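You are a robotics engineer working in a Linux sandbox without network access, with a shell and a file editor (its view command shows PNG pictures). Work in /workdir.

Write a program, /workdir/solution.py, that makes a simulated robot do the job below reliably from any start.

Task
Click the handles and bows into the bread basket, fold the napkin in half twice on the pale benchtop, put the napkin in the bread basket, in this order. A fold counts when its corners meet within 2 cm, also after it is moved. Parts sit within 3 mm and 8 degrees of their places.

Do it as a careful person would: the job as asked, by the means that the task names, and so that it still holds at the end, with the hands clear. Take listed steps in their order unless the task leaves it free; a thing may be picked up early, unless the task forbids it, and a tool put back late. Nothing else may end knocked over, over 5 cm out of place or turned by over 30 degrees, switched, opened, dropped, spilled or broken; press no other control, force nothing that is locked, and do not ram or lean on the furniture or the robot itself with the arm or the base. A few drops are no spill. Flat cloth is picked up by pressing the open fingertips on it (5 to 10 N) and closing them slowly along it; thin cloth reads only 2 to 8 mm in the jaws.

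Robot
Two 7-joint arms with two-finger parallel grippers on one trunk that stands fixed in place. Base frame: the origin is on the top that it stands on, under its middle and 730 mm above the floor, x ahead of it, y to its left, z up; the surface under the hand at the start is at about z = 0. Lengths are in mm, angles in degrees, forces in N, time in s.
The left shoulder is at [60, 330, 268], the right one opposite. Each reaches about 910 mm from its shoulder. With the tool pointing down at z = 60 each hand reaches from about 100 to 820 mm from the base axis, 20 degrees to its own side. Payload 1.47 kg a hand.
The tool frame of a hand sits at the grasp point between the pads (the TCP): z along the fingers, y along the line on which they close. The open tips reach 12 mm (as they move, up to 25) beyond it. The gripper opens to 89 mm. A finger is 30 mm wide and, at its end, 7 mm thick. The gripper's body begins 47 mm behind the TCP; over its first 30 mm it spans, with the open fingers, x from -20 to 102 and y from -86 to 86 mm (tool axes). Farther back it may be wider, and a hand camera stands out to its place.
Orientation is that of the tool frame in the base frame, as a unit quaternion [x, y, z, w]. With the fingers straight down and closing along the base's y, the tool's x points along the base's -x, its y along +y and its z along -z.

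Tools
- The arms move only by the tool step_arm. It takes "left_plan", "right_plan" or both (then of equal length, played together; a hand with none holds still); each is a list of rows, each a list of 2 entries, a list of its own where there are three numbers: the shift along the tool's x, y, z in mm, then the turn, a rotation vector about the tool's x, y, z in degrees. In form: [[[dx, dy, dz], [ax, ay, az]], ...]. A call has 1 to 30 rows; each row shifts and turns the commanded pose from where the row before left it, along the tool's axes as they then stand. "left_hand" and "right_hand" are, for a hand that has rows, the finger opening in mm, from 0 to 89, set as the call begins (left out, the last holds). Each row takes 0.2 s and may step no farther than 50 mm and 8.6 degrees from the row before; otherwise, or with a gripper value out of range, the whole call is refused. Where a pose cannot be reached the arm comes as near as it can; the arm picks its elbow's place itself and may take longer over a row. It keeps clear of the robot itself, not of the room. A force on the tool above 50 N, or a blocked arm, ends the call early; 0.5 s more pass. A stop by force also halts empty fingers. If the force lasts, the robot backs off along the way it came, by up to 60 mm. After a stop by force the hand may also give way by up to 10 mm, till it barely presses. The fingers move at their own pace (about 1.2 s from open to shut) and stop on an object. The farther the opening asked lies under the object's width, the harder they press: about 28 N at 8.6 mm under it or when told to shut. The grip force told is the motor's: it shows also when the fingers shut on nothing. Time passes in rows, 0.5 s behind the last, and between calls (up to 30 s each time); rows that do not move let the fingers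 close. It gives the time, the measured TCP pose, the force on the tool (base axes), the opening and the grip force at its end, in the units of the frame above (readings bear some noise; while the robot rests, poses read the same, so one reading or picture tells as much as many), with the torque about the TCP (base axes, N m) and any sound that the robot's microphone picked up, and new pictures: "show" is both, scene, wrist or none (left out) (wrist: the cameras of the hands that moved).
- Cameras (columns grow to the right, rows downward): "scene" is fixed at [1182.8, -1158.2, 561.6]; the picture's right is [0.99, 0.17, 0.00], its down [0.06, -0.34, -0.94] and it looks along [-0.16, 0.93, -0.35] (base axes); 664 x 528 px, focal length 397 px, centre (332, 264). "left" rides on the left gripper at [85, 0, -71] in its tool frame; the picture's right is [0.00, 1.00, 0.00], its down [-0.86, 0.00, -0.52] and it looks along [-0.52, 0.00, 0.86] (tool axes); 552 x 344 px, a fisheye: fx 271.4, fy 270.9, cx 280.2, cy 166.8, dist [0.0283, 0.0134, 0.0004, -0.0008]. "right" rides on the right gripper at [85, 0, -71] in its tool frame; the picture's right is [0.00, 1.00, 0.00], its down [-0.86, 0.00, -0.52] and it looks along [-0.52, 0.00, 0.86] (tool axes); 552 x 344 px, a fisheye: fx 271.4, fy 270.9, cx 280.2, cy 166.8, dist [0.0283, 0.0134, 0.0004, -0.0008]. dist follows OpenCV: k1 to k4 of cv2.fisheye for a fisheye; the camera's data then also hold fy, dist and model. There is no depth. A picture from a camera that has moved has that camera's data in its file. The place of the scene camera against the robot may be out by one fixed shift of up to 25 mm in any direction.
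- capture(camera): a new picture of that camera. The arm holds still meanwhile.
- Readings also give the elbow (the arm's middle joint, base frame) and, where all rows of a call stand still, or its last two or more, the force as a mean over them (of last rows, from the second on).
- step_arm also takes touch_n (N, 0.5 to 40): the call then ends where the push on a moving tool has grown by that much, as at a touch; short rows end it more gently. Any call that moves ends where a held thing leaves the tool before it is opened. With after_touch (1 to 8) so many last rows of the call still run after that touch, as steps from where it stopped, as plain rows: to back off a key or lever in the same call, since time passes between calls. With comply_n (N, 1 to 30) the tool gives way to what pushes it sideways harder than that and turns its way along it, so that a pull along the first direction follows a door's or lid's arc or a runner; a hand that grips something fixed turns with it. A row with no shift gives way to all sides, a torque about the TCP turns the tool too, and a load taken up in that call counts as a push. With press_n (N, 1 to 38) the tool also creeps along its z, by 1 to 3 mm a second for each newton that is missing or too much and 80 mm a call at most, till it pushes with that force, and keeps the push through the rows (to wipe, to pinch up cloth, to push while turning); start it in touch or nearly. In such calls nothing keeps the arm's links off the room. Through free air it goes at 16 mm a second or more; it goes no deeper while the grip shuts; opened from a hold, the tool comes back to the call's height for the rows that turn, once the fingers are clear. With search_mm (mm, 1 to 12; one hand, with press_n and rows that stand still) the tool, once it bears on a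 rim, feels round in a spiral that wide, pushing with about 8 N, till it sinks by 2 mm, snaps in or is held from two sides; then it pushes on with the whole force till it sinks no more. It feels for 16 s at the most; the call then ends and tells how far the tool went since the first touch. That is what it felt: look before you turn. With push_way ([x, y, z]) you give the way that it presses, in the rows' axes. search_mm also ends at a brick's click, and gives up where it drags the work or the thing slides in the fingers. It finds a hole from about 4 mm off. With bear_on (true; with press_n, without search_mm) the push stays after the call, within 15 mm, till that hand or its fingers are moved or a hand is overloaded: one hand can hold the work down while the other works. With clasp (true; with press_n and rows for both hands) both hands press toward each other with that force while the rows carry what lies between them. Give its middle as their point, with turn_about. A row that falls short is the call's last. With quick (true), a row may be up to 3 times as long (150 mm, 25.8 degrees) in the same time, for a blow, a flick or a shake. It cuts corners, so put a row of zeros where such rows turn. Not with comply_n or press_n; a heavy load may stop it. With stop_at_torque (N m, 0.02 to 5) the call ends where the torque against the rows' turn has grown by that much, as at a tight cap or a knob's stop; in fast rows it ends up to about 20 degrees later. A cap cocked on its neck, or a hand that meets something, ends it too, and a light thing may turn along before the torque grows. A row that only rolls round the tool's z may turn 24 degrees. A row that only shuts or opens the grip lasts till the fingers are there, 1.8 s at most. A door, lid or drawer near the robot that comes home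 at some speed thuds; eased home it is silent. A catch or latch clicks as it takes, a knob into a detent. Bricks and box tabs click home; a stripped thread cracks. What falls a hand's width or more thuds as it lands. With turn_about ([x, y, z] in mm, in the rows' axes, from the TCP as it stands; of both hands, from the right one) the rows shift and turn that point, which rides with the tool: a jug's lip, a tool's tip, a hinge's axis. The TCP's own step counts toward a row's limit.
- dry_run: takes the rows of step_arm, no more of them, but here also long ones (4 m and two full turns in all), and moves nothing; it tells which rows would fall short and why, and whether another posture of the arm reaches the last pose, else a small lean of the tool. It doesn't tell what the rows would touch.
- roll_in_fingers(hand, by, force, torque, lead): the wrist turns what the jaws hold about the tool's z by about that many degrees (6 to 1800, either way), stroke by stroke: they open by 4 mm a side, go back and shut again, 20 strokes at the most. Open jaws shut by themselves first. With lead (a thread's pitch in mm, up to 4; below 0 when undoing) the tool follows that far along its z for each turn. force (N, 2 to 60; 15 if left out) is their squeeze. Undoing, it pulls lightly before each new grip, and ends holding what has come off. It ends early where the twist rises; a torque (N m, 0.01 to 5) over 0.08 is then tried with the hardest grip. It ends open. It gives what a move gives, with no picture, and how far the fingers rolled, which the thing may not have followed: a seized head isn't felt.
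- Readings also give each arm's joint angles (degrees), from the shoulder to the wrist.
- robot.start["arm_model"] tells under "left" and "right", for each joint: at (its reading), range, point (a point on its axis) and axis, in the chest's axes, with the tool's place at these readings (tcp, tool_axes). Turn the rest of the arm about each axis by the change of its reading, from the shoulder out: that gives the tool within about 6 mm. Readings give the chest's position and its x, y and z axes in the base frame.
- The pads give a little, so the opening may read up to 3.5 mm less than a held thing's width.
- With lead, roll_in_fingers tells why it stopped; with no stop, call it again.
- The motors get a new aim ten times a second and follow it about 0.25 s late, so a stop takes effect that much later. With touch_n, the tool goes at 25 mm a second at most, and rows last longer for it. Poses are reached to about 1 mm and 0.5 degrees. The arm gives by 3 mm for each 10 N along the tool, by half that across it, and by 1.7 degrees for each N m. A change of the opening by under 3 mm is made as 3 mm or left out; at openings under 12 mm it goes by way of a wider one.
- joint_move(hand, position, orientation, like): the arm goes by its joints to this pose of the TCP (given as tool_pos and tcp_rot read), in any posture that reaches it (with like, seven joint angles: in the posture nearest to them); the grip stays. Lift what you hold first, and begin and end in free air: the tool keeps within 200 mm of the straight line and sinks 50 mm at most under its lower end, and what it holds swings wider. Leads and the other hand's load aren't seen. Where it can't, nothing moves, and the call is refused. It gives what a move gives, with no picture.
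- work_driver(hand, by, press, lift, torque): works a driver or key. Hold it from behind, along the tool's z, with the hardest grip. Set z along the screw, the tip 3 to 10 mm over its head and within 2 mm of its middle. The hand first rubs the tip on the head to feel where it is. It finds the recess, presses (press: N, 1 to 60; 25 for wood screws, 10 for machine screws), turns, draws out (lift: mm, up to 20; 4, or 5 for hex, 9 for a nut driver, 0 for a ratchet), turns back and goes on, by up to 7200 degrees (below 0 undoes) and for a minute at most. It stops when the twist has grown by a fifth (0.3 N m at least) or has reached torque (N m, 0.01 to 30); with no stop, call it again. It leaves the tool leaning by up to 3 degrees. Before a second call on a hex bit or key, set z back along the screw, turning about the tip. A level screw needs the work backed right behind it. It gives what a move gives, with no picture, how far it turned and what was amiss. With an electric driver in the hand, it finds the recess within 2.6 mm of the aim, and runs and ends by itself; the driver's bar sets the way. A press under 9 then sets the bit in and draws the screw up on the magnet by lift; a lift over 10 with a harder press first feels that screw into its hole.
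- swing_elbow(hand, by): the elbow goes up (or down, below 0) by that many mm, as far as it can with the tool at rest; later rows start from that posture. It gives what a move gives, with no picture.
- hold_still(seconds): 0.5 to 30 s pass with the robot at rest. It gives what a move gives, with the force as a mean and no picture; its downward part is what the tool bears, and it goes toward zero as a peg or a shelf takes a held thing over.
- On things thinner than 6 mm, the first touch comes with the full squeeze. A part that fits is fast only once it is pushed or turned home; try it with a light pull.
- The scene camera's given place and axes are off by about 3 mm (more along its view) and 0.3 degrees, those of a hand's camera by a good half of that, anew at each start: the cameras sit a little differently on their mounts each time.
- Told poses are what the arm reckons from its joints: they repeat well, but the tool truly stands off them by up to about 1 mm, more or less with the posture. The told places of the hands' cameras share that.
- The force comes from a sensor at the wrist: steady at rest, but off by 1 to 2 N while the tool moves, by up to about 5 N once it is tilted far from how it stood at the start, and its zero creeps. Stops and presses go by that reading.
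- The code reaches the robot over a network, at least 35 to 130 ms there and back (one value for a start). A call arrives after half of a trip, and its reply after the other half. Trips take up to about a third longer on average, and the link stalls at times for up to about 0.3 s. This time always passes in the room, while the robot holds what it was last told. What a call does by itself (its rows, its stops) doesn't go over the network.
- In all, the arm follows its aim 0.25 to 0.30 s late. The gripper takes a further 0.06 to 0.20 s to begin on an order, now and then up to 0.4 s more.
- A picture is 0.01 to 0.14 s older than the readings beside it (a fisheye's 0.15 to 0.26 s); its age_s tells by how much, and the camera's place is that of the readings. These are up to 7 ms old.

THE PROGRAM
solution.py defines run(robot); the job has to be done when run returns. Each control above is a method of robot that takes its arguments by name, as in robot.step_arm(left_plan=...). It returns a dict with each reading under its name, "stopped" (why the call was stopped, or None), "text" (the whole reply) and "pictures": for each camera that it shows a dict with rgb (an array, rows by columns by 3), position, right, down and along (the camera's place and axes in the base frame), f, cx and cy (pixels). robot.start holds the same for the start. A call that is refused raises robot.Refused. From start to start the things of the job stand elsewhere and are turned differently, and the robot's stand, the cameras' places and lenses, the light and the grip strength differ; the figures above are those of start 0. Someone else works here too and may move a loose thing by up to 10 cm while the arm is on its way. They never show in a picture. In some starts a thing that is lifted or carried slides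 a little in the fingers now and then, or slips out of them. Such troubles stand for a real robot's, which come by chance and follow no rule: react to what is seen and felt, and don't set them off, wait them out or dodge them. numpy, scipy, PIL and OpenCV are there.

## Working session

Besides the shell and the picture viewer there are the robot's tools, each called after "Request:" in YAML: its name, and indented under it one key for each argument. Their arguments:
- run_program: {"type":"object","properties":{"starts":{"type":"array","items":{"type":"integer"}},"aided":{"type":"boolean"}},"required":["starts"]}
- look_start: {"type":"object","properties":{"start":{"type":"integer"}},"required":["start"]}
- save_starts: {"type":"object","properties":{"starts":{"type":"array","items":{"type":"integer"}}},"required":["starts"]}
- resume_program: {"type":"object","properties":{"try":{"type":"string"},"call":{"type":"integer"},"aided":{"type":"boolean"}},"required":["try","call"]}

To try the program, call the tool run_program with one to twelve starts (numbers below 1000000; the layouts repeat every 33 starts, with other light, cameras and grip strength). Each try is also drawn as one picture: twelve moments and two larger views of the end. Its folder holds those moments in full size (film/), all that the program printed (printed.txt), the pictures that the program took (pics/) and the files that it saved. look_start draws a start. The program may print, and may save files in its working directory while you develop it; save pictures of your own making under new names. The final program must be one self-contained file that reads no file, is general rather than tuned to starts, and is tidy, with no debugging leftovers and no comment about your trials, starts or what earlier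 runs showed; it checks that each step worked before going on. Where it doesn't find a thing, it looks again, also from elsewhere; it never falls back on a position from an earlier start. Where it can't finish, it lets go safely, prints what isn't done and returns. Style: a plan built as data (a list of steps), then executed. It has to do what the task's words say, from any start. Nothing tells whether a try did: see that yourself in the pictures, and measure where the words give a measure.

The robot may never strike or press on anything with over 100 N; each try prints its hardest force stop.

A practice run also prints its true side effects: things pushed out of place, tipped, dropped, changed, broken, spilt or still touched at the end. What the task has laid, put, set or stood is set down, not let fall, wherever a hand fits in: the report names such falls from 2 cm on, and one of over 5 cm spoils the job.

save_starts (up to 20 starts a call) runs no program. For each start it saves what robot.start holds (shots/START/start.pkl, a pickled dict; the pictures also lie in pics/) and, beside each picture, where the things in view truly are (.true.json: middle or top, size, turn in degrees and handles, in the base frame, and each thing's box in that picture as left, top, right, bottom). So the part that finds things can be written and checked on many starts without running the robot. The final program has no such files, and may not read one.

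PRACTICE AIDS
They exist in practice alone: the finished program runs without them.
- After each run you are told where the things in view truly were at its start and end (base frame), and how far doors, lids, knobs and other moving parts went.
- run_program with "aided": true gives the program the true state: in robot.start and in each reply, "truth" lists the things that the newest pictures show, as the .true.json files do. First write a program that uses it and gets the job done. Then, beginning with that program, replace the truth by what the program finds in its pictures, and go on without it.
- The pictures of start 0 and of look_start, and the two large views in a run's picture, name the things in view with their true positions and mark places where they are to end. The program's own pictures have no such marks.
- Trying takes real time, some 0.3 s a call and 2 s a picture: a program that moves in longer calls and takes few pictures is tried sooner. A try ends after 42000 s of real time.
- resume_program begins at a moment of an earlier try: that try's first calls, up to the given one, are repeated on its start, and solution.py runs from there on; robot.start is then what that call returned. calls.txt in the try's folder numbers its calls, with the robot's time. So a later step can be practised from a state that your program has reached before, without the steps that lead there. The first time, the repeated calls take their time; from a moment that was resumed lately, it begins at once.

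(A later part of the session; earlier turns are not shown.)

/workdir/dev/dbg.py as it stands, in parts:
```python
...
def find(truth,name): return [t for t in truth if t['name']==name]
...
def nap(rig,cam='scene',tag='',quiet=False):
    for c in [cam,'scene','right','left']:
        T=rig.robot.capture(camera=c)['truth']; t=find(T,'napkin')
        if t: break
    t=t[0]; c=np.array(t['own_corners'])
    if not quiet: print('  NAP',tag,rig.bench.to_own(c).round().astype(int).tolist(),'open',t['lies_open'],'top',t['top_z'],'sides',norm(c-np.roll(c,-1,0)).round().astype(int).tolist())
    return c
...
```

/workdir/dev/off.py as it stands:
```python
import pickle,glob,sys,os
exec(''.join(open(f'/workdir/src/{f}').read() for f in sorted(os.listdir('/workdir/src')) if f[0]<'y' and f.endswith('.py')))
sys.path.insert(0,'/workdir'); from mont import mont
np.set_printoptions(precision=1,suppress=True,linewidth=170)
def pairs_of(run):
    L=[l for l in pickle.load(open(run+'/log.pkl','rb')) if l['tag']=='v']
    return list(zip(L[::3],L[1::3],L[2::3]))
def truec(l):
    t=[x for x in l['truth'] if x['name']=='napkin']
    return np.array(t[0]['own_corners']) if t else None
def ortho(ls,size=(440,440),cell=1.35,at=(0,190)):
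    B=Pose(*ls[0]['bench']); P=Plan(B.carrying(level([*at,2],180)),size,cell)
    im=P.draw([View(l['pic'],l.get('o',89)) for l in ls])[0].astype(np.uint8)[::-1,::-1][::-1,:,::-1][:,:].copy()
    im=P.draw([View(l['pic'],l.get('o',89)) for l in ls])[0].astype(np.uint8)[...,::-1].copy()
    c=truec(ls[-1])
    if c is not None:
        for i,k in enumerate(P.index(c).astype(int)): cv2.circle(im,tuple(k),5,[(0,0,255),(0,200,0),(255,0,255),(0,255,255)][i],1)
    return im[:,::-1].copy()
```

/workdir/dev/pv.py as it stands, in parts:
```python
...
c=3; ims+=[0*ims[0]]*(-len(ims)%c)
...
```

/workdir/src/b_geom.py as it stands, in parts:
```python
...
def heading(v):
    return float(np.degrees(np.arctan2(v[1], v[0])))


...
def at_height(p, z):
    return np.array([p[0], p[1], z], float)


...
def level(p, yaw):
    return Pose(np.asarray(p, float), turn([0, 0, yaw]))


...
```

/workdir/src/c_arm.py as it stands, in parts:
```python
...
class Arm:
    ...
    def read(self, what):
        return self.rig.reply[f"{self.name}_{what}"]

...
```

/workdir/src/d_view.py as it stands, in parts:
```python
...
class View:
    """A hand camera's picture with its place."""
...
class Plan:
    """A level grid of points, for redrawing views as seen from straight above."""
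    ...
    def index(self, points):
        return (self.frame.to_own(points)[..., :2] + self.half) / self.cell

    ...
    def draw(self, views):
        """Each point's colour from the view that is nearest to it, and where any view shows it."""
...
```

```bash
cd /workdir && cat src/d_view.py src/h_scene.py; cat dev/mock.py; ls runs | grep 057
```

```text
# ---------------------------------------------------------------- pictures

CAMERA = Pose(np.array([85, 0, -71]), np.array([[0, -0.857, -0.515], [1, 0, 0], [0, -0.515, 0.857]]))      # in the tool frame


class View:
    """A hand camera's picture with its place."""

    def __init__(self, picture, opening, mount=level([0, 0, 0], 0)):
        self.rgb = picture["rgb"].astype(np.float32)
        self.eye = Pose(np.array(picture["position"], float),
                        np.transpose([picture["right"], picture["down"], picture["along"]])).carrying(mount)
        self.focal = np.array([picture["f"], picture.get("fy", picture["f"])])
        self.centre = np.array([picture["cx"], picture["cy"]])
        self.dist = picture["dist"]
        self.tones = np.dstack([log_ratio(self.rgb, 1, 2), np.log(self.rgb.mean(-1) + 6)])      # warmth and brightness
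        self.free = np.ones(self.rgb.shape[:2], np.float32)      # where the hand itself isn't in the way
        half, tip, tool = opening / 2, tip_depth(opening), self.eye.carrying(CAMERA.inverse())
        finger = [(x, y, z) for x in (-16, 16) for y, z in ((half, tip), (half + 8, tip), (half, -40), (half + 20, -25))]
        knuckle = [(x, y, z) for x in (-22, 22) for y, z in ((half, -28), (half + 20, -30), (0, -50), (52 + opening / 3, -58), (0, -70))]
        for part, side in itertools.product((finger, knuckle), (1, -1)):
            self.hide(tool.to_base(np.multiply(part, [1, side, 1])))

    def hide(self, points):
        """Leaves out the part of the picture that some points span."""
        hull = cv2.convexHull(self.pixels(points).astype(np.int32))
        cv2.polylines(cv2.fillPoly(self.free, [hull], 0), [hull], True, 0, 10)

    def spread(self, angle):
        return 1 + sum(k * angle ** (2 * i + 2) for i, k in enumerate(self.dist))

    def pixels(self, points):
        own = self.eye.to_own(points)
        off = norm(own[..., :2]) + 1e-9
        angle = np.arctan2(off, own[..., 2])
        return self.centre + self.focal * own[..., :2] * (angle * self.spread(angle) / off)[..., None]

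    def rays(self, pixels):
        flat = (np.asarray(pixels, float) - self.centre) / self.focal
        off = angle = norm(flat) + 1e-9
        for _ in range(6):
            angle = off / self.spread(angle)
        own = np.concatenate([flat * (np.sin(angle) / off)[..., None], np.cos(angle)[..., None]], -1)
        return own @ self.eye.R.T

    def on_level(self, pixels, z):
        rays = self.rays(pixels)
        return self.eye.p + rays * ((z - self.eye.p[2]) / np.minimum(rays[..., 2:], -1e-3))

    def sample(self, points, image=None):
        """The picture's values at a grid of points; zero outside it."""
        at = self.pixels(points).astype(np.float32)
        return cv2.remap(self.rgb if image is None else image, at[..., 0], at[..., 1], cv2.INTER_LINEAR)


class Plan:
    """A level grid of points, for redrawing views as seen from straight above."""

    def __init__(self, frame, size, cell):
        self.frame, self.cell = frame, cell
        self.half = np.array(size) / 2
        x, y = np.meshgrid(*(np.arange(-h, h + cell / 2, cell) for h in self.half))
        self.points = frame.to_base(np.dstack([x, y, 0 * x]))

    def place(self, column_row):
        flat = np.asarray(column_row, float) * self.cell - self.half
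        return self.frame.to_base(np.concatenate([flat, 0 * flat[..., :1]], -1))

    def index(self, points):
        return (self.frame.to_own(points)[..., :2] + self.half) / self.cell

    def disc(self, radius):
        size = 2 * round(radius / self.cell) + 1
        return cv2.getStructuringElement(cv2.MORPH_ELLIPSE, (size, size))

    def grow(self, mask, radius):
        change = cv2.dilate if radius > 0 else cv2.erode
        return change(mask.astype(np.uint8), self.disc(abs(radius))) > 0

    def draw(self, views):
        """Each point's colour from the view that is nearest to it, and where any view shows it."""
        rgb, best = np.zeros(self.points.shape, np.float32), np.full(self.points.shape[:2], np.inf)
        for view in views:
            far = np.where(view.sample(self.points, view.free) > 0.99, norm(self.points - view.eye.p), np.inf)
            rgb[far < best] = view.sample(self.points)[far < best]
            best = np.minimum(best, far)
        return rgb, np.isfinite(best)


def log_ratio(rgb, over, under):
    return np.log((rgb[..., over] + 6) / (rgb[..., under] + 6))


def blur(image, sigma):
    return cv2.GaussianBlur(np.asarray(image, np.float32), (0, 0), sigma)


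def largest(mask):
    labels, count = ndimage.label(mask)
    return labels == 1 + np.argmax(np.bincount(labels.ravel(), minlength=2)[1:]) if count else mask


# ---------------------------------------------------------------- the scene

class Grip(NamedTuple):
    """A way to hold a part, in the part's frame."""
    point: tuple          # where the fingers take it
    turns: list           # that take x to a line on which they may close, with their costs
    most_roll: int        # how far the hand may be rolled about that line against the pegs
    width: float          # the jaws read up to a quarter less
    opening: float        # with which they come and go
    face: np.ndarray      # points round the grip on which a pad may bear
    holds: list           # where the point may lie on the pads: off their middle and back from their tips
    under: float = np.inf      # the height that the fingertips have to stay under


class Kind(NamedTuple):
    name: str
    grips: list           # the best first
    shape: np.ndarray     # points on its outside
    rests: dict           # the tilts at which it may be let go on the bench, with their costs
    pegs: list            # where they begin
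    doubt: tuple          # how far they may be off when it is held: along the rim and across it

    @property
    def box(self):
        return Box(level((self.shape.max(0) + self.shape.min(0)) / 2, 0), np.ptp(self.shape, axis=0) / 2)


FIRM = 4      # the cost of a grip that just bears setting a part in
STALK = np.outer((-4, -2, 0, 2, 4), UP)
BY_TOP = Grip((0, 0, 48.5), [(turn([angle, 0, 0]) @ turn([0, 0, 90]), abs(angle) / 10) for angle in (0, 20, -20)], 40,
              11, 34, np.zeros((1, 3)), [(0, 14)])
BY_FOOT = Grip((40, 0, 12), [(np.eye(3), 0)], 120, 14, 30, STALK, [(0, 6), (10.5, 3.7), (-10.5, 3.7), (0, 3)])
BY_ROPE = Grip((0, 0, 48.5), [(turn([0, 90, 0]), FIRM)], 180, 11, 40, np.zeros((1, 3)), [(0, 10), (0, 5), (0, 2)])
BY_SIDES = Grip((0, 0, 0), [(turn([0, 0, 90]), 0)], 40, 18, 50, STALK, [(0, 9)])
BY_LOOPS = Grip((0, 0, 0), [(np.eye(3), 0)], 180, BOW_LENGTH, 58, np.array([(0, y, z) for y in range(-9, 10, 2) for z in (-3, -1, 1, 3)]),
                list(itertools.product((0, 6, -6, 11, -11, 15, -15), (8, 6.5, 5, 3.5, 2, 0, -2))))
BY_STEM = Grip((0, 0, -8), [(turn([0, 0, angle]), FIRM) for angle in range(0, 180, 30)], 180, 12, 24, STALK,
               list(itertools.product((0, 12, -12), (8, 5, 2, 0))), under=-4.5)
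HANDLE = Kind("handle", [BY_TOP, BY_FOOT, BY_ROPE], ARCH, {HANDLE_REST: 0}, [(-40, 0, 0), (40, 0, 0)], (6, 3.5))
TWINE_BOW = Kind("bow", [BY_LOOPS, BY_STEM], BOW, {66: 0, 78: 0, 90: 1, 100: 10, 180: 30}, [(0, 0, -12)], (3, 5))
PEG_LENGTH = 11


class Seat:
    def __init__(self, name, kind, place):
        self.name, self.kind, self.place = name, kind, place      # place: of its part, in the basket's frame


SEATS = [Seat(f"{name} handle", HANDLE, level([x, 0, RIM_Z], 90)) for name, x in (("left", RIM), ("right", -RIM))] + [
    Seat(f"{name} bow", TWINE_BOW, level([x, RIM, RIM_Z + 12], 0)) for name, x in (("left", 70), ("middle", 0), ("right", -70))]
RACK = [level([x, 0, 22], 90) for x in (-60, -110)]      # the handles on the board
BOARD_BOXES = [Box(level([0, 0, 4], 0), (130, 60, 4)), Box(level([50, 0, 11], 0), (57, 47, 11)), Box(level([-85, 0, 11], 0), (37, 52, 11))]
BASKET_BOXES = [Box(level([0, 0, 0], 0), (125, 125, 4))] + [
    Box(level(RIM * way(yaw) + RIM_Z / 2 * UP, yaw), (7.5, 125, RIM_Z / 2)) for yaw in (0, 90, 180, 270)]
LOOKOUTS = [(u, depth, 0) for depth in (200, 450) for u in (-340, 340, 0)]      # from these all of the bench is seen
CLOSE_UP = ((-70, -25), (70, -25), (0, 45))                                       # the camera's shifts for a look in depth
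SWEEP = ((-70, -55), (70, -55), (70, 55), (-70, 55))


class Scene:
    """Finds things and keeps where they were last seen."""

    def __init__(self, rig):
        self.rig = rig
        self.board = self.basket = self.napkin_at = self.heap = None
        self.rack, self.racked = list(RACK), list(RACK)      # where on the board handles may stand, and where they do
        self.bows, self.filled = [], []                      # the loose bows, and the seats with a part

    @property
    def yaw(self):
        return heading(self.rig.bench.R[:, 0])

    @property
    def area(self):
        """The frame, on the bench's front edge, of the free part beside the basket."""
        bench = self.rig.bench
        basket, board = bench.to_own([self.basket.p, self.board.p])[:, 0]
        return bench.shifted((basket + 310 * np.sign(board - basket)) * bench.R[:, 0])

    def basket_gap(self, points):
        return np.abs(self.basket.to_own(points)[..., :2]).max(-1) - 125

    def mark(self, without=None):
        """Tells the rig what stands on the bench, but for the part at a pose."""
        groups = [(self.board, BOARD_BOXES), (self.basket, BASKET_BOXES)] + [(bow, [TWINE_BOW.box]) for bow in self.bows]
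        groups += [(self.board.carrying(place), [HANDLE.box]) for place in self.racked]
        groups += [(self.basket.carrying(seat.place), [seat.kind.box]) for seat in self.filled]
        self.rig.boxes = [Box(frame.carrying(box.pose), box.half) for frame, boxes in groups for box in boxes
                          if without is None or len(boxes) > 1 or norm(frame.p - without.p) > 10]
        self.rig.boxes += [self.heap] if self.heap else []

    def places(self, *first):
        """Where to look for a thing: at these places, then all over the bench."""
        return [at_height(p, 0) for p in first] + list(self.rig.bench.to_base(LOOKOUTS))

    def find_bench(self):
        """Finds the bench's front edge and its ends; if need be, the hands turn their cameras."""
        rig = self.rig
        views = [View(rig.robot.start["pictures"][arm.name], arm.opening) for arm in rig.arms]
        for lean in (-25, 50, 0):
            bench, score = locate(views, BENCH_EDGES, level([450, 0, 0], 90), (1900, 1300), np.arange(-60, 61, 2))
            if score > 0.1:
                rig.bench = bench
                return
            rig.glide_all({arm: [turned(arm.pose, [0, lean, 0])] for arm in rig.arms})
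            views += [rig.see(arm) for arm in rig.arms]
        raise Setback("the bench's edge is not in view")

    def survey(self):
        """Finds the bench and what is on it, and how the cameras sit on the hands."""
        self.find_bench()
        views, middle = [], self.rig.bench.carrying(level([0, 300, 0], 0))
        for row in np.reshape(self.places(), (2, -1, 3)):
            for place in row:
                with contextlib.suppress(Setback):
                    views += self.rig.look(place, 400)
            self.board, board = locate(views, BOARD_EDGES, middle, (1200, 640), np.arange(0, 360, 4))
            self.basket, basket = locate(views, BASKET_EDGES, middle, (1200, 640), np.arange(-45, 45, 3))
            if min(board, basket) > 0.35:
                break
        self.napkin_at = middle.p
        with contextlib.suppress(Setback):
            pose, size = Cloth(views, middle, (1200, 640), 2).rectangle(self.yaw)
            self.napkin_at, self.heap = pose.p, Box(pose, (*size / 2, 40))
        self.mark()
        self.find_board()
        views = self.find_basket()
        self.basket = max((turned(self.basket, [0, 0, yaw]) for yaw in (0, 90, 180, 270)),
                          key=lambda pose: sum(dark_spot(views, p)[1] for p in pose.to_base(HOLES)))
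        self.mark()
        for arm in sorted(self.rig.arms, key=lambda arm: arm.parked):
            views = []
            for yaw, distance in ((0, 240), (120, 330), (240, 280)):
                with contextlib.suppress(Setback):
                    views += self.rig.look(at_height(self.basket.p, RIM_Z), distance, arms=[arm], yaws=range(yaw, yaw + 90, 30))
            arm.mount = true_mount(views, self.basket)

    def find(self, name, edges, last, turns, distance, **how):
        """The pose of a thing and a view from right above it."""
        places = self.places(last.p)
        while places and len(places) < 12:
            place = places.pop(0)
            with contextlib.suppress(Setback):
                views = self.rig.look(place, distance, **how)
                pose, score = locate(views, edges, Pose(place, last.R), (700, 700), turns)
                if score > 0.35 and apart(pose.p, place) < 50:
                    return pose, views
                places[:0] = [pose.p] if score > 0.35 else []
            distance = 340
        raise Setback(f"the {name} is nowhere to be seen")

    def find_board(self, **how):
        self.board, views = self.find("handle board", BOARD_EDGES, self.board, np.arange(0, 360, 4), 270, **how)
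        self.mark()
        return views

    def find_basket(self, **how):
        self.basket, views = self.find("basket", BASKET_EDGES, self.basket, np.arange(-45, 45, 3), 330, shifts=((0, -40), (0, 60)), **how)
        self.mark()
        return views

    def find_seat(self, seat, arm, yaw):
        """Finds the basket and then, from close by, where exactly a seat's holes are."""
        self.find_basket(arms=[arm])
        holes = self.basket.to_base(seat.place.to_base(seat.kind.pegs))
        with contextlib.suppress(Setback):
            views = self.rig.look(holes.mean(0), 210, arms=[arm], yaws=yaw + np.array([0, -30, 30, -60, 60]))
            spots, depths = zip(*(dark_spot(views, p) for p in holes))
            if min(depths) > DARK:
                self.basket = self.basket.shifted(np.mean(spots - holes, 0))

    def find_racked(self, **how):
        """Finds the board; a handle stands in its rack where no hole is seen empty. Of holes out of view nothing new is known."""
        views = self.find_board(**how)
        depths = [max(dark_spot(views, p)[1] for p in self.board.carrying(place).to_base(HANDLE.pegs)) for place in self.rack]
        self.racked = [place for place, depth in zip(self.rack, depths)
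                       if depth < 0.4 and (depth > 0 or any(place is known for known in self.racked))]
        self.mark()

    def fallen_handle_near(self, place, distance, reach, least):
        views = self.rig.look(place, distance, SWEEP if distance > 250 else CLOSE_UP)
        for view, seat in itertools.product(views, self.filled):
            view.hide(self.basket.carrying(seat.place).to_base(seat.kind.shape))
        guesses = [locate([view], ARCH_EDGES, level(place, 0), (2 * reach, 2 * reach), np.arange(0, 360, 10))[0] for view in views]
        handle, score = max((handle_at(views, guess) for guess in guesses), key=lambda found: found[1])
        if score < least:
            raise Setback("no handle lies there")
        return handle

    def find_fallen_handle(self, *first):
        """It is plain to see on the bench and in the basket, but faint on the board's wood."""
        plain = [(place, 280, 0.4) for place in self.places(*first, self.board.p, self.basket.p)]
        for place, reach, least in plain + [(self.board.p, 140, 0.2)]:
            with contextlib.suppress(Setback):
                handle = self.fallen_handle_near(place, 310, reach, least)
                return self.fallen_handle_near(at_height(handle.p, 0), 230, 80, least)
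        raise Setback("the fallen handle is nowhere to be seen")

    def look_at_bows(self, place, distance):
        """Brings the loose bows round a place up to date; gives the bows, loose or not, that are close to it."""
        views = self.rig.look(place, distance, SWEEP if distance > 250 else CLOSE_UP)
        seen = [bow for bow in bows_in(views) if apart(bow.p, place) < 0.7 * distance]
        seated = [self.basket.to_base(seat.place.p) for seat in self.filled]
        self.bows = [bow for bow in self.bows if apart(bow.p, place) > 0.25 * distance and all(apart(bow.p, new.p) > 20 for new in seen)]
        self.bows += [bow for bow in seen if all(norm(bow.p - p) > 30 for p in seated)]
        self.mark()
        return [bow for bow in seen if apart(bow.p, place) < 60]

    def find_bows(self, *first):
        """Looks round till it knows of a loose bow."""
        for place in self.places(*first, self.board.to_base([60, 0, 0]), self.basket.p):
            if not self.bows:
                with contextlib.suppress(Setback):
                    self.look_at_bows(place, 320)
        if not self.bows:
            raise Setback("no loose bow is to be seen")


exec(open('/workdir/dev/off.py').read()); exec(open('/workdir/dev/dbg.py').read()); exec(open('/workdir/dev/ts.py').read())
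import json,copy
class Mock:
    class Refused(Exception): pass
    def __init__(self,n):
        self.start=pickle.load(open(f'/workdir/shots/{n}/start.pkl','rb'))
        self.T=[];
        for f in sorted(glob.glob(f'/workdir/shots/{n}/**/*.true.json',recursive=True)):
            for t in json.load(open(f))['things']:
                if not any(t['name']==o['name'] and t.get('centre',t.get('top'))==o.get('centre',o.get('top')) for o in self.T): self.T.append(t)
        self.s={k:v for k,v in self.start.items() if k!='pictures'}; self.rig=None; self.grip=2.0; self.calls=0
    def setq(self,arm,q):
        P=arm.chain(q)[0]; self.s[arm.name+'_joint angles']=np.degrees(q).tolist()
    def setp(self,arm,P):
        self.s[arm.name+'_tool_pos']=P.p.tolist(); self.s[arm.name+'_tcp_rot']=Rotation.from_matrix(P.R).as_quat().tolist()
    def out(self): self.s['stopped']=None; self.s['text']=''; self.calls+=1; return dict(self.s)
    def step_arm(self,**a):
        if a.get('touch_n') and 'left_plan' in a and 'right_plan' in a:
            n=max(0,int((283-apart(*[x.pose.p for x in self.rig.arms]))/10)); a={**a,'left_plan':a['left_plan'][:min(n,2)],'right_plan':a['right_plan'][:min(n,2)]}
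        for arm in self.rig.arms:
            P=arm.pose; q=arm.joints
            for sh,sp in a.get(arm.name+'_plan',[]):
                P=Pose(P.to_base(sh),P.R@turn(sp)); q2=arm.solve(P,q)
                if q2 is None: print('   MOCK unreachable',arm.name,self.rig.bench.to_own(P.p).round())
                else: q=q2
            self.setp(arm,P); self.setq(arm,q)
            if arm.name+'_hand' in a: self.s[arm.name+'_opening']=max(a[arm.name+'_hand'],self.grip)
        self.s['t']+=0.5+0.2*max(len(a.get(n+'_plan',[])) for n in('left','right'))
        return self.out()
    def joint_move(self,hand,position,orientation,like):
        arm=[a for a in self.rig.arms if a.name==hand][0]
        self.setp(arm,Pose(np.array(position),Rotation.from_quat(orientation).as_matrix())); self.setq(arm,np.radians(like)); self.s['t']+=2.5; return self.out()
    def dry_run(self,**a): return {'text':''}
    def hold_still(self,**a): return self.out()
def mock(n):
    m=Mock(n); rig=Rig(m); m.rig=rig; rig.bench=true_bench(m.T); rig.see=lambda arm:None
    return m,rig,TrueScene(rig,m.T)
057_start13
057_start14
057_start17
057_start18
057_start2
057_start20
057_start4
```

```bash
cd /workdir && for d in runs/057_start*; do echo "== $d"; cat $d/log.txt $d/printed.txt 2>/dev/null | cut -c1-190 | head -42; done
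```

```text
== runs/057_start13
  NAP t12 [[-81,207,1],[-77,278,1],[66,479,1],[-81,370,1]] d[71,310,163,247,92,184] area 0.28 rect [109. 302.]
   seen [('c2:3', 0.987), ('c3:5', 0.924), ('c0:3', 0.897)]
   pinch r c0:27 [-72. 233.] 2.4
  NAP t66 [[-95,346,7],[-17,174,1],[96,119,2],[1,168,1]] d[189,297,202,126,19,107] area 0.31 rect [320. 113.]
   pinch l c3:42 [ 31. 138.] 3.2
   pair span 232 [0, 90] [3.2, 2.4]
   seen []
  while spreading: the two hands do not get at the napkin
  NAP t138 [[-134,345,1],[54,184,1],[178,208,45],[37,206,1]] d[248,344,221,134,27,147] area 0.41 rect [345. 158.]
   seen []
   pinch r c0:67 [-104.  285.] 2.7
  NAP t184 [[-119,298,2],[21,165,21],[21,104,1],[16,171,1]] d[194,239,185,65,22,67] area 0.29 rect [244. 154.]
   pinch l c3:41 [ 39. 204.] 1.9
   pair span 189 [-90, 90] [1.9, 2.7]
   seen [('c3:6', 0.961), ('c1:19', 0.934)]
  while spreading: the two hands do not get at the napkin
  NAP t247 [[-70,290,4],[115,280,5],[124,87,1],[-172,104,1]] d[185,281,213,193,336,296] area 0.73 rect [297. 257.]
   seen [('c2:11', 0.946), ('c3:4', 0.94)]
   pinch l c2:22 [110. 104.] 1.9
   pinch r c3:26 [-156.  124.] 1.9
   pair span 266 [0, 0] [1.9, 1.9]
  NAP t314 [[-166,33,1],[142,23,1],[161,315,13],[-146,292,6]] d[308,432,260,293,394,309] area 0.96 rect [314. 294.]
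   seen [('c1:4', 0.961), ('c2:9', 0.956), ('c0:3', 0.956), ('c3:26', 0.948)]
done: spread the napkin
STEP fold the napkin in half 313.8
   pinch l c2:145 [121. 176.] 1.9
   bad pinch 0.0
   pinch r c3:109 [-141.  182.] 1.9
   pair span 262 [0, 0] [1.9, 1.9]
  NAP t395 [[-148,52,1],[161,38,1],[188,51,1],[-124,24,1]] d[310,337,37,30,286,314] area 0.55 rect [330. 165.]
  check: the napkin measures [330. 165.] and is not folded square
STEP fold it in half again 394.6
   pinch l c3:162 [ 14. 108.] 2.4
  NAP t438 [[-29,56,1],[-46,57,4],[-31,20,1],[-38,52,1]] d[17,36,10,40,10,33] area 0.29 rect [161. 175.]
  check: the napkin measures [161. 175.] and is not folded square
STEP lay it in the basket 438.3
   pinch r c0:131 [ 30. 172.] 3.2
  NAP t482 [[240,149,7],[226,169,8],[223,140,6],[222,169,6]] d[24,19,27,29,4,30] area 0.26 rect [159. 161.]
== runs/057_start14
  NAP t25 [[-13,257,9],[-10,322,1],[153,498,1],[-27,419,1]] d[66,293,163,240,98,197] area 0.32 rect [134. 298.]
   seen [('c2:4', 0.989), ('c3:1', 0.965), ('c0:4', 0.841)]
   bad pinch 1.1
   pinch l c1:55 [ 45. 319.] 2.5
  NAP t92 [[53,271,18],[71,204,15],[18,116,1],[-44,261,14]] d[69,160,98,104,128,158] area 0.28 rect [146. 231.]
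   pinch r c2:53 [ 20. 168.] 2.5
   pair span 179 [90, 0] [2.0, 2.5]
   seen [('c1:4', 0.94)]
  while spreading: the two hands do not get at the napkin
  NAP t158 [[140,266,20],[-13,194,14],[-176,272,9],[18,254,1]] d[169,316,124,181,69,195] area 0.34 rect [295. 155.]
   seen [('c1:4', 0.944)]
   pinch l c1:27 [ -1. 218.] 2.5
  NAP t203 [[-35,203,1],[105,333,3],[0,111,6],[-82,22,1]] d[191,99,187,246,363,121] area 0.46 rect [159. 351.]
   bad pinch 1.1
   pinch r c2:61 [-52. 142.] 1.7
   pair span 243 [270, 0] [2.5, 1.7]
   !! joint_move 257.6 stopped (left hand): the held thing left the tool; the commanded pose is now the measured one
   seen []
  while spreading: the two hands do not get at the napkin
setback (spread the napkin): the napkin is not in view
setback (spread the napkin): the napkin is not in view
== runs/057_start17
  NAP t13 [[-75,124,1],[-71,198,1],[29,418,1],[-104,261,1]] d[74,312,140,242,71,206] area 0.32 rect [124. 297.]
   seen [('c2:4', 0.986), ('c3:2', 0.932), ('c0:2', 0.913), ('c0:65', 0.841)]
   pinch r c3:30 [-84. 284.] 2.1
  NAP t55 [[-52,229,1],[10,66,4],[102,176,5],[-100,341,5]] d[174,163,122,143,296,261] area 0.45 rect [330. 185.]
   bad pinch 0.3
   pinch l c2:35 [ 72. 192.] 2.1
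   pair span 223 [90, 90] [2.1, 2.1]
   seen []
  while spreading: the two hands do not get at the napkin
  NAP t146 [[-164,47,1],[152,55,1],[113,323,1],[-156,338,1]] d[316,391,291,271,418,269] area 1.01 rect [312. 312.]
   seen [('c0:3', 0.978), ('c1:4', 0.956)]
done: spread the napkin
STEP fold the napkin in half 145.8
   pinch r c3:137 [-141.  202.] 2.1
   pinch l c2:113 [121. 211.] 2.1
   pair span 262 [0, -180] [2.1, 2.1]
  NAP t207 [[-153,39,5],[163,50,2],[163,51,1],[-148,44,3]] d[316,316,7,1,311,311] area 0.53 rect [316. 160.]
STEP fold it in half again 206.8
   pinch r c2:170 [  7. 120.] 4.8
  NAP t247 [[111,50,3],[91,51,3],[82,25,4],[101,49,4]] d[20,38,10,28,10,31] area 0.28 rect [159. 177.]
  check: the napkin measures [159. 177.] and is not folded square
STEP lay it in the basket 246.8
   pinch l c1:139 [ 33. 177.] 9.6
  NAP t298 [[395,156,7],[386,126,6],[167,90,1],[317,89,1]] d[31,237,103,222,78,150] area 0.42 rect [178. 312.]
  check: the napkin measures [178. 312.] and is not folded square
== runs/057_start18
  NAP t12 [[-65,268,1],[-51,322,1],[77,538,1],[-38,403,9]] d[56,305,138,251,82,178] area 0.27 rect [104. 291.]
   seen [('c2:5', 0.984), ('c0:7', 0.879)]
   pinch l c0:24 [-42. 276.] 2.5
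  NAP t60 [[88,337,38],[-34,174,1],[-118,148,1],[67,168,1]] d[207,282,174,88,101,186] area 0.41 rect [340. 168.]
   pinch r c1:33 [-45. 143.] 3.2
   pair span 238 [90, 0] [2.5, 3.2]
   seen [('c1:5', 0.94), ('c2:97', 0.873)]
   pinch r c3:13 [-26. 152.] 2.8
   pair span 241 [0, 0] [2.5, 2.8]
  NAP t161 [[147,284,18],[-146,285,5],[-131,30,7],[-137,325,16]] d[293,377,287,255,42,295] area 0.48 rect [363. 200.]
   seen []
   pinch l c0:44 [106. 302.] 2.8
  NAP t204 [[105,347,14],[-5,166,21],[14,43,1],[-50,166,33]] d[212,318,239,126,47,142] area 0.35 rect [167. 311.]
   pinch r c1:63 [ 24. 110.] 2.5
   pair span 230 [90, -180] [2.8, 2.5]
   seen []
  while spreading: the two hands do not get at the napkin
  NAP t265 [[173,342,4],[-19,271,1],[-160,299,1],[-1,158,1]] d[205,336,253,144,114,213] area 0.32 rect [311. 169.]
   seen [('c2:4', 0.953), ('c3:6', 0.938), ('c2:52', 0.877)]
   pinch l c3:25 [ 17. 175.] 1.5
  NAP t309 [[41,206,14],[-2,-20,25],[32,192,2],[131,339,19]] d[230,21,161,216,383,178] area 0.56 rect [185. 372.]
   pinch r c2:80 [-29. 140.] 1.5
   pair span 230 [90, 0] [1.5, 1.5]
   seen [('c0:113', 0.914)]
  while spreading: the two hands do not get at the napkin
  NAP t371 [[-62,214,8],[-167,166,25],[53,51,5],[157,312,4]] d[117,200,240,249,356,281] area 0.69 rect [273. 286.]
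   seen [('c2:5', 0.975), ('c1:36', 0.909)]
   pinch l c2:25 [47. 75.] 2.0
  NAP t413 [[-120,49,32],[35,195,1],[92,331,29],[-17,181,1]] d[215,353,170,150,54,188] area 0.34 rect [128. 358.]
   pinch r c3:57 [-53. 137.] 2.8
   pair span 247 [90, 0] [2.0, 2.8]
   seen []
  while spreading: the two hands do not get at the napkin
setback (spread the napkin): the napkin would not open out
  NAP t474 [[-226,296,16],[9,131,26],[160,348,1],[-50,170,2]] d[287,390,217,266,75,275] area 0.45 rect [364. 184.]
   seen [('c1:11', 0.951), ('c0:24', 0.897)]
   pinch l c1:20 [ 17. 150.] 2.0
  NAP t511 [[3,126,7],[113,343,28],[-24,219,4],[3,74,2]] d[244,97,52,186,292,148] area 0.37 rect [163. 302.]
   pinch r c0:13 [  9. 114.] 2.5
   pair span 232 [90, 90] [2.0, 2.5]
   seen []
  while spreading: the two hands do not get at the napkin
== runs/057_start2
  NAP t20 [[-122,225,1],[-91,294,1],[52,484,1],[-128,379,1]] d[76,312,154,237,93,208] area 0.31 rect [126. 296.]
   seen [('c2:3', 0.988), ('c3:3', 0.983), ('c0:2', 0.923), ('c0:79', 0.863)]
   pinch r c3:28 [-102.  392.] 1.9
  NAP t72 [[-28,186,1],[18,5,1],[-30,248,1],[-100,333,1]] d[187,62,163,247,348,110] area 0.40 rect [135. 331.]
   pinch l c0:65 [ 15. 137.] 1.5
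   pair span 224 [0, 90] [1.5, 1.9]
   seen []
  while spreading: the two hands do not get at the napkin
  NAP t132 [[10,75,4],[173,223,9],[23,149,1],[-132,330,1]] d[220,76,292,167,323,239] area 0.51 rect [289. 238.]
   seen [('c1:1', 0.983), ('c0:3', 0.97), ('c3:29', 0.938)]
   pinch r c0:32 [  2. 106.] 2.2
  NAP t181 [[-98,342,2],[8,144,1],[35,50,1],[19,187,2]] d[225,321,194,98,44,138] area 0.40 rect [181. 298.]
   pinch l c3:16 [ 34. 180.] 3.3
   pair span 202 [0, 90] [3.0, 1.9]
   seen []
  while spreading: the two hands do not get at the napkin
  NAP t239 [[-115,344,4],[131,275,1],[195,51,6],[93,300,1]] d[256,427,212,233,46,270] area 0.55 rect [181. 395.]
   seen [('c2:6', 0.968), ('c3:45', 0.957), ('c2:58', 0.909), ('c0:8', 0.904)]
   pinch r c3:16 [ 92. 317.] 1.9
  NAP t285 [[-12,225,1],[-35,73,1],[53,193,1],[-86,308,1]] d[154,73,111,149,240,181] area 0.47 rect [178. 303.]
   pinch l c2:34 [ 19. 196.] 2.2
   pair span 181 [90, 90] [2.2, 1.9]
   seen [('c0:3', 0.967)]
  while spreading: the two hands do not get at the napkin
  NAP t345 [[-137,86,4],[135,118,1],[115,297,1],[-97,337,1]] d[274,328,254,180,319,215] area 0.75 rect [301. 275.]
   seen [('c0:4', 0.969), ('c3:28', 0.916)]
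   pinch r c0:27 [-124.  109.] 1.9
  NAP t393 [[-100,337,3],[-46,153,1],[105,84,2],[12,218,1]] d[192,326,163,166,87,164] area 0.33 rect [132. 331.]
   pinch l c1:64 [ 14. 131.] 3.3
   pair span 227 [0, 90] [3.0, 1.9]
   seen []
  while spreading: the two hands do not get at the napkin
setback (spread the napkin): the napkin would not open out
  NAP t453 [[-141,337,3],[64,189,15],[165,198,1],[17,116,4]] d[252,336,272,103,88,170] area 0.41 rect [325. 182.]
   seen [('c3:4', 0.957), ('c0:13', 0.907)]
   pinch r c3:32 [ 13. 147.] 1.9
  NAP t498 [[56,165,1],[-42,84,1],[-13,140,6],[-86,321,1]] d[127,73,211,63,241,195] area 0.36 rect [174. 262.]
   bad pinch 1.1
   pinch l c2:15 [ -2. 129.] 1.9
   pair span 222 [0, 90] [1.9, 1.9]
   seen []
  while spreading: the two hands do not get at the napkin
== runs/057_start20
  NAP t12 [[-103,150,1],[-61,217,1],[104,410,1],[-68,336,1]] d[79,332,189,254,119,187] area 0.30 rect [114. 311.]
   seen [('c0:2', 0.938), ('c3:3', 0.935)]
   pinch l c0:29 [-78. 166.] 1.6
  NAP t60 [[88,344,31],[-70,182,1],[-20,90,1],[-7,141,1]] d[228,278,226,105,75,53] area 0.36 rect [133. 344.]
   pinch r c3:37 [-44. 136.] 2.8
   pair span 242 [90, 180] [1.6, 2.8]
   seen []
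  while spreading: the two hands do not get at the napkin
  NAP t124 [[152,350,1],[-11,132,4],[-174,207,1],[-78,162,2]] d[272,356,297,179,73,106] area 0.50 rect [352. 198.]
   seen [('c1:2', 0.97), ('c3:4', 0.935), ('c2:41', 0.909)]
   pinch l c1:27 [ -8. 159.] 2.5
  NAP t170 [[-49,209,1],[96,340,29],[70,252,2],[137,227,6]] d[197,127,187,96,122,72] area 0.29 rect [197. 209.]
   pinch r c3:116 [ 88. 122.] 9.9
   pair span 201 [90, 0] [2.5, 2.8]
   seen [('c2:1', 0.987), ('c3:117', 0.928)]
  while spreading: the two hands do not get at the napkin
  NAP t231 [[37,135,6],[160,341,25],[-21,141,1],[32,257,2]] d[241,59,122,271,155,128] area 0.38 rect [236. 199.]
   seen [('c2:3', 0.981), ('c0:2', 0.973), ('c3:126', 0.933)]
   pinch l c2:30 [ -5. 166.] 2.5
  NAP t277 [[-45,6,5],[-61,168,1],[92,340,28],[99,158,1]] d[163,362,209,232,160,184] area 0.42 rect [152. 364.]
   bad pinch 1.2
   pinch r c1:36 [-26. 166.] 3.1
   pair span 207 [90, 90] [2.5, 3.1]
   seen []
  while spreading: the two hands do not get at the napkin
  NAP t352 [[-110,254,1],[-106,329,27],[119,344,1],[-108,188,1]] d[79,246,66,227,143,275] area 0.35 rect [309. 147.]
   seen [('c3:59', 0.88)]
   pinch l c3:31 [-139.  191.] 1.9
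  NAP t397 [[17,303,32],[74,272,1],[-1,118,1],[-16,176,1]] d[72,188,135,171,132,60] area 0.35 rect [135. 301.]
   pinch r c3:21 [-14. 155.] 1.6
   pair span 207 [90, 90] [3.1, 1.6]
   seen []
  while spreading: the two hands do not get at the napkin
setback (spread the napkin): the napkin would not open out
  NAP t454 [[54,289,6],[80,264,1],[-123,166,3],[-54,285,1]] d[36,216,108,225,136,138] area 0.43 rect [291. 172.]
   seen [('c2:22', 0.91), ('c1:59', 0.881), ('c3:64', 0.85)]
   pinch l c2:20 [-122.  186.] 2.5
  NAP t501 [[-29,96,1],[-69,170,1],[89,345,5],[84,151,2]] d[84,276,126,236,154,194] area 0.33 rect [137. 320.]
   pinch r c1:35 [-35. 167.] 1.6
   pair span 212 [90, 90] [2.5, 1.6]
   seen []
  while spreading: the two hands do not get at the napkin
== runs/057_start4
  NAP t12 [[-99,200,1],[-84,259,1],[73,439,1],[-67,358,7]] d[61,294,161,239,101,162] area 0.26 rect [ 97. 285.]
   seen [('c2:4', 0.98), ('c2:113', 0.934), ('c0:3', 0.892), ('c2:70', 0.885)]
   pinch l c2:34 [ 39. 440.] 2.0
  NAP t61 [[-111,60,4],[65,203,1],[96,339,26],[-30,206,3]] d[227,348,167,142,95,185] area 0.35 rect [118. 358.]
   pinch r c3:56 [-17. 152.] 2.4
   pair span 212 [90, 0] [2.0, 2.4]
   seen []
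  while spreading: the two hands do not get at the napkin
  NAP t116 [[-141,218,1],[-36,101,1],[131,339,1],[-78,310,1]] d[157,298,112,291,213,211] area 0.50 rect [240. 275.]
   seen [('c1:6', 0.97), ('c0:86', 0.911), ('c2:57', 0.906), ('c3:93', 0.896)]
   pinch l c1:25 [-36. 126.] 2.0
  NAP t160 [[23,157,2],[98,338,28],[-20,213,3],[29,31,2]] d[198,71,126,174,316,188] area 0.38 rect [144. 327.]
   pinch r c0:61 [-30. 126.] 3.2
   pair span 241 [90, 180] [2.0, 3.2]
   seen []
  while spreading: the two hands do not get at the napkin
  NAP t221 [[25,61,1],[149,336,1],[-62,189,1],[-210,236,2]] d[302,155,293,257,373,155] area 0.67 rect [295. 293.]
   seen [('c0:2', 0.979), ('c3:2', 0.977)]
   pinch l c0:28 [23. 89.] 2.0
   pinch r c3:27 [-185.  247.] 1.5
   pair span 262 [0, -180] [1.5, 1.5]
  NAP t292 [[145,273,5],[146,30,3],[-164,36,3],[-152,296,22]] d[243,389,298,310,400,261] area 0.91 rect [313. 283.]
   seen [('c1:2', 0.979), ('c2:2', 0.974), ('c3:25', 0.953)]
done: spread the napkin
STEP fold the napkin in half 291.5
   pinch l c0:93 [125. 182.] 2.0
   pinch r c3:110 [-137.  187.] 2.4
   pair span 262 [0, -180] [2.0, 2.4]
  NAP t360 [[158,41,1],[150,38,7],[-161,46,7],[-157,36,1]] d[10,319,315,311,307,12] area 0.53 rect [315. 160.]
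STEP fold it in half again 360.3
   pinch l c2:169 [ -5. 110.] 2.4
  NAP t401 [[-63,50,1],[-57,59,8],[-35,110,1],[-39,54,1]] d[13,66,24,56,20,56] area 0.29 rect [173. 162.]
STEP lay it in the basket 401.1
   pinch r c2:93 [ 29. 177.] 4.4
  NAP t443 [[212,150,6],[221,161,12],[228,160,6],[224,163,6]] d[15,19,18,9,7,5] area 0.28 rect [173. 166.]
```

```bash
cd /workdir && for d in runs/041_start*; do echo "== $d"; cat $d/log.txt $d/printed.txt 2>/dev/null | cut -c1-150 | awk '/done: spread/{print; exit} {print}' | head -24; done; ls runs | cut -d_ -f1 | uniq -c | awk '$1>1{printf "%s:%s ",$2,$1}'
```

```text
== runs/041_start13
  NAP t12 [[-81,207,1],[-77,278,1],[66,479,1],[-81,370,1]] d[71,310,163,247,92,184] area 0.28 rect [108. 301.]
   seen [('c2:3', 0.986), ('c3:6', 0.917), ('c0:3', 0.901)]
   no way
   no way
   pinch r c3:24 [-60. 380.] 2.4
  NAP t68 [[-17,123,21],[40,77,3],[54,204,1],[-115,339,1]] d[76,110,238,128,305,216] area 0.40 rect [153. 321.]
   pinch l c2:31 [ 30. 185.] 1.9
   hang span 221 [0, 90] [1.9, 2.4]
   seen []
setback (spread the napkin): no second corner lies ready
  NAP t132 [[-23,53,2],[118,196,2],[88,185,1],[-138,333,1]] d[201,173,303,32,290,270] area 0.68 rect [283. 300.]
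   seen [('c0:4', 0.98), ('c3:2', 0.946)]
   pinch l c0:26 [-8. 75.] 1.9
   pinch r c3:29 [-109.  326.] 1.6
   hang span 281 [0, -180] [1.9, 1.6]
done: spread the napkin
== runs/041_start14
  NAP t12 [[-13,257,9],[-10,322,1],[153,498,1],[-27,419,1]] d[66,293,163,240,98,197] area 0.32 rect [135. 298.]
   seen [('c2:1', 0.988), ('c3:4', 0.972), ('c0:2', 0.893)]
   no way
   no way
   no way
   no way
   no way
   no way
   no way
   no way
   no way
   bad pinch 0.0
   pinch l c1:56 [ 45. 313.] 1.7
  NAP t80 [[133,246,18],[32,140,25],[29,84,1],[-41,213,1]] d[147,193,178,61,106,147] area 0.30 rect [219. 187.]
   pinch r c1:34 [ 56. 116.] 2.5
   hang span 299 [90, 0] [1.7, 2.5]
   seen [('c3:5', 0.979)]
   pinch r c3:26 [ 72. 109.] 2.0
   hang span 258 [0, 0] [1.7, 2.0]
setback (spread the napkin): the hands do not hold the two ends of a hem
  NAP t177 [[147,257,6],[107,144,1],[-96,44,1],[-135,295,3]] d[120,323,285,226,285,254] area 0.62 rect [258. 262.]
   seen [('c2:1', 0.98), ('c0:73', 0.869)]
   no way
   no way
== runs/041_start17
  NAP t12 [[-75,124,1],[-71,198,1],[29,418,1],[-104,261,1]] d[74,312,140,242,71,206] area 0.32 rect [125. 297.]
   seen [('c2:4', 0.985), ('c3:3', 0.933), ('c0:3', 0.909)]
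   no way
   no way
   no way
   no way
   no way
   no way
   no way
   no way
   no way
   pinch r c3:30 [-84. 283.] 2.1
  NAP t58 [[-20,193,1],[37,56,2],[1,288,4],[-122,344,1]] d[148,97,182,235,329,135] area 0.55 rect [189. 349.]
   pinch l c0:49 [ 18. 161.] 2.1
   hang span 279 [90, 90] [2.4, 2.1]
   seen [('c0:1', 0.986), ('c1:107', 0.917)]
   pinch l c0:29 [-72.  62.] 2.1
   hang span 274 [-180, 180] [2.1, 2.1]
done: spread the napkin
== runs/041_start18
  NAP t12 [[-65,268,1],[-51,322,1],[77,538,1],[-38,403,9]] d[56,305,138,251,82,178] area 0.27 rect [103. 291.]
   seen [('c2:5', 0.983), ('c0:5', 0.867)]
   no way
   no way
   no way
   no way
   no way
   no way
   no way
   no way
   no way
   pinch l c0:26 [-41. 278.] 2.8
  NAP t61 [[97,352,36],[17,274,1],[-44,140,8],[35,234,1]] d[117,256,138,147,44,123] area 0.29 rect [117. 278.]
   pinch r c2:34 [-12. 130.] 2.5
   hang span 300 [90, 90] [2.5, 2.5]
   seen [('c1:8', 0.941), ('c2:93', 0.857), ('c0:64', 0.834)]
   pinch r c1:22 [  4. 131.] 2.5
   hang span 290 [0, 0] [2.5, 2.5]
setback (spread the napkin): the hands do not hold the two ends of a hem
  NAP t154 [[125,258,20],[-162,282,2],[-118,35,2],[133,127,2]] d[289,330,132,251,333,267] area 0.80 rect [309. 267.]
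   seen [('c2:6', 0.959), ('c3:41', 0.929), ('c1:16', 0.908)]
   no way
   no way
   no way
== runs/041_start2
  NAP t21 [[-122,225,1],[-91,294,1],[52,484,1],[-128,379,1]] d[76,312,154,237,93,208] area 0.31 rect [126. 296.]
   seen [('c2:3', 0.987), ('c3:3', 0.984), ('c0:2', 0.925)]
   no way
   no way
   pinch r c3:29 [-102.  392.] 1.9
  NAP t71 [[-14,117,1],[13,66,1],[2,206,1],[-101,337,1]] d[59,90,236,140,295,167] area 0.48 rect [169. 321.]
   pinch l c0:33 [ 16. 131.] 1.9
   hang span 285 [0, 90] [1.9, 1.9]
   seen []
setback (spread the napkin): no second corner lies ready
  NAP t135 [[-68,34,1],[185,145,42],[83,274,2],[-182,323,1]] d[279,284,311,169,409,270] area 0.87 rect [304. 309.]
   seen [('c3:7', 0.973), ('c0:2', 0.972)]
   pinch l c0:30 [-53.  60.] 1.9
   pinch r c3:23 [-159.  320.] 1.9
   hang span 288 [0, -180] [1.9, 1.9]
done: spread the napkin
== runs/041_start20
  NAP t12 [[-103,150,1],[-61,217,1],[104,410,1],[-68,336,1]] d[79,332,189,254,119,187] area 0.31 rect [118. 311.]
   seen [('c0:2', 0.938), ('c3:2', 0.929)]
   no way
   no way
   no way
   no way
   no way
   no way
   no way
   no way
   pinch l c0:29 [-78. 166.] 1.6
  NAP t61 [[85,339,29],[-25,248,3],[-104,106,2],[6,197,1]] d[145,301,165,162,60,143] area 0.35 rect [123. 346.]
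   pinch r c3:48 [-23. 158.] 2.5
   hang span 235 [90, 180] [1.9, 2.5]
   seen []
setback (spread the napkin): no second corner lies ready
  NAP t122 [[117,343,1],[-73,158,1],[-216,185,12],[-63,110,3]] d[265,369,294,146,49,171] area 0.49 rect [340. 204.]
   seen [('c3:2', 0.976)]
   no way
   no way
   no way
   no way
   no way
   no way
== runs/041_start4
  NAP t12 [[-99,200,1],[-84,259,1],[73,439,1],[-67,358,7]] d[61,294,161,239,101,162] area 0.26 rect [ 97. 286.]
   seen [('c2:4', 0.981), ('c2:114', 0.952), ('c0:3', 0.898), ('c2:70', 0.888)]
   no way
   no way
   no way
   no way
   no way
   no way
   no way
   no way
   pinch l c2:33 [ 40. 440.] 2.0
  NAP t64 [[-104,36,3],[49,180,1],[97,340,26],[-8,199,17]] d[210,365,190,169,62,176] area 0.40 rect [146. 369.]
   pinch r c3:67 [-11. 132.] 2.4
   hang span 259 [90, 180] [2.4, 2.4]
   seen []
setback (spread the napkin): no second corner lies ready
  NAP t124 [[-152,291,1],[-28,92,1],[148,338,1],[-83,188,1]] d[234,304,124,302,111,275] area 0.52 rect [342. 222.]
   seen [('c1:3', 0.977)]
   no way
   no way
   no way
   no way
   no way
   no way
== runs/041_start7
  NAP t12 [[-57,152,3],[-22,211,1],[134,401,1],[-13,305,1]] d[69,315,160,246,94,176] area 0.28 rect [ 99. 299.]
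   seen [('c3:4', 0.965), ('c2:3', 0.932), ('c0:3', 0.893)]
   no way
   no way
   pinch r c3:27 [ 13. 312.] 2.5
  NAP t61 [[-97,121,4],[-14,184,2],[45,226,1],[-93,346,2]] d[104,177,225,73,180,182] area 0.24 rect [149. 190.]
   pinch l c1:11 [-21. 176.] 2.1
   hang span 220 [90, 90] [2.1, 2.5]
   seen [('c0:3', 0.976), ('c3:67', 0.954)]
setback (spread the napkin): no second corner lies ready
  NAP t119 [[-72,78,3],[80,286,1],[-1,169,1],[-138,347,1]] d[258,116,277,142,226,224] area 0.50 rect [254. 254.]
   seen [('c0:4', 0.972), ('c3:2', 0.97)]
   no way
   no way
   pinch r c3:29 [-112.  335.] 2.1
  NAP t169 [[-55,223,1],[62,92,3],[16,186,1],[-93,341,1]] d[175,80,124,105,293,189] area 0.38 rect [155. 302.]
   pinch l c2:25 [ 34. 170.] 2.1
   hang span 257 [0, 90] [2.1, 2.1]
   seen []
setback (spread the napkin): no second corner lies ready
  NAP t229 [[-7,63,2],[129,236,3],[45,171,2],[-167,331,1]] d[220,120,311,106,310,266] area 0.63 rect [269. 303.]
   seen [('c0:3', 0.974), ('c3:3', 0.973)]
   pinch l c0:28 [ 6. 88.] 2.5
   pinch r c3:29 [-138.  325.] 2.5
012:6 013:12 014:4 015:4 016:6 017:6 019:8 020:4 033:6 034:4 035:6 036:4 037:4 041:8 057:7 083:3 084:4 085:3 092:6 093:6 094:6 095:6 102:8 104:10 105:8 106:10 107:8 
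```

```bash
cd /workdir && cat dev/pv.py; cat dev/off.py; cat > /tmp/s1.py <<'E'
exec(open('/workdir/dev/off.py').read()); exec(open('/workdir/dev/dbg.py').read())
ims=[]
for s in (2,13,17,18,20,4):
    L=pickle.load(open(f'runs/057_start{s}/log.pkl','rb'))[:3]
    V=[View(l['pic'],l['o']) for l in L]; t=find(L[0]['truth'],'napkin')[0]; c=np.array(t['own_corners'],float)
    f=level(at_height((c[0]+c[2])/2,4),heading(c[2]-c[0])-90); P=Plan(f,(230,380),0.7); rgb,_=P.draw(V); im=np.ascontiguousarray(rgb[...,::-1].astype(np.uint8))
    for i,p in enumerate(c):
        x,y=P.index(p).astype(int); cv2.circle(im,(x,y),4,(0,0,255),1)
    ims.append(im[::-1])
cv2.imwrite('v/s1.png',np.vstack([np.hstack(ims[:3]),np.hstack(ims[3:])]))
E
python3 /tmp/s1.py
```

```text
# pv.py run tag[,tag] [crop] : montage of logged pictures
import sys,pickle,numpy as np,cv2
L=pickle.load(open(f'/workdir/runs/{sys.argv[1]}/log.pkl','rb')); tags=sys.argv[2].split(',')
S=[l for l in L if l['tag'] in tags]; 
if len(sys.argv)>4: S=[S[int(i)] for i in sys.argv[4].split(',')]
crop=len(sys.argv)>3 and sys.argv[3]=='c'; ims=[]
for l in S:
    im=l['pic']['rgb'][:,:,::-1].copy()
    if crop: im=cv2.resize(im[130:300,170:390],None,fx=2,fy=2,interpolation=cv2.INTER_CUBIC)
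    cv2.putText(im,'%s %.0f'%(l['tag'],l['t']),(3,14),0,0.5,(255,255,0),1); ims.append(im)
c=3; ims+=[0*ims[0]]*(-len(ims)%c)
cv2.imwrite('/tmp/m.png',np.vstack([np.hstack(ims[i:i+c]) for i in range(0,len(ims),c)])); print(len(S))
import pickle,glob,sys,os
exec(''.join(open(f'/workdir/src/{f}').read() for f in sorted(os.listdir('/workdir/src')) if f[0]<'y' and f.endswith('.py')))
sys.path.insert(0,'/workdir'); from mont import mont
np.set_printoptions(precision=1,suppress=True,linewidth=170)
def pairs_of(run):
    L=[l for l in pickle.load(open(run+'/log.pkl','rb')) if l['tag']=='v']
    return list(zip(L[::3],L[1::3],L[2::3]))
def truec(l):
    t=[x for x in l['truth'] if x['name']=='napkin']
    return np.array(t[0]['own_corners']) if t else None
def ortho(ls,size=(440,440),cell=1.35,at=(0,190)):
    B=Pose(*ls[0]['bench']); P=Plan(B.carrying(level([*at,2],180)),size,cell)
    im=P.draw([View(l['pic'],l.get('o',89)) for l in ls])[0].astype(np.uint8)[::-1,::-1][::-1,:,::-1][:,:].copy()
    im=P.draw([View(l['pic'],l.get('o',89)) for l in ls])[0].astype(np.uint8)[...,::-1].copy()
    c=truec(ls[-1])
    if c is not None:
        for i,k in enumerate(P.index(c).astype(int)): cv2.circle(im,tuple(k),5,[(0,0,255),(0,200,0),(255,0,255),(0,255,255)][i],1)
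    return im[:,::-1].copy()
```

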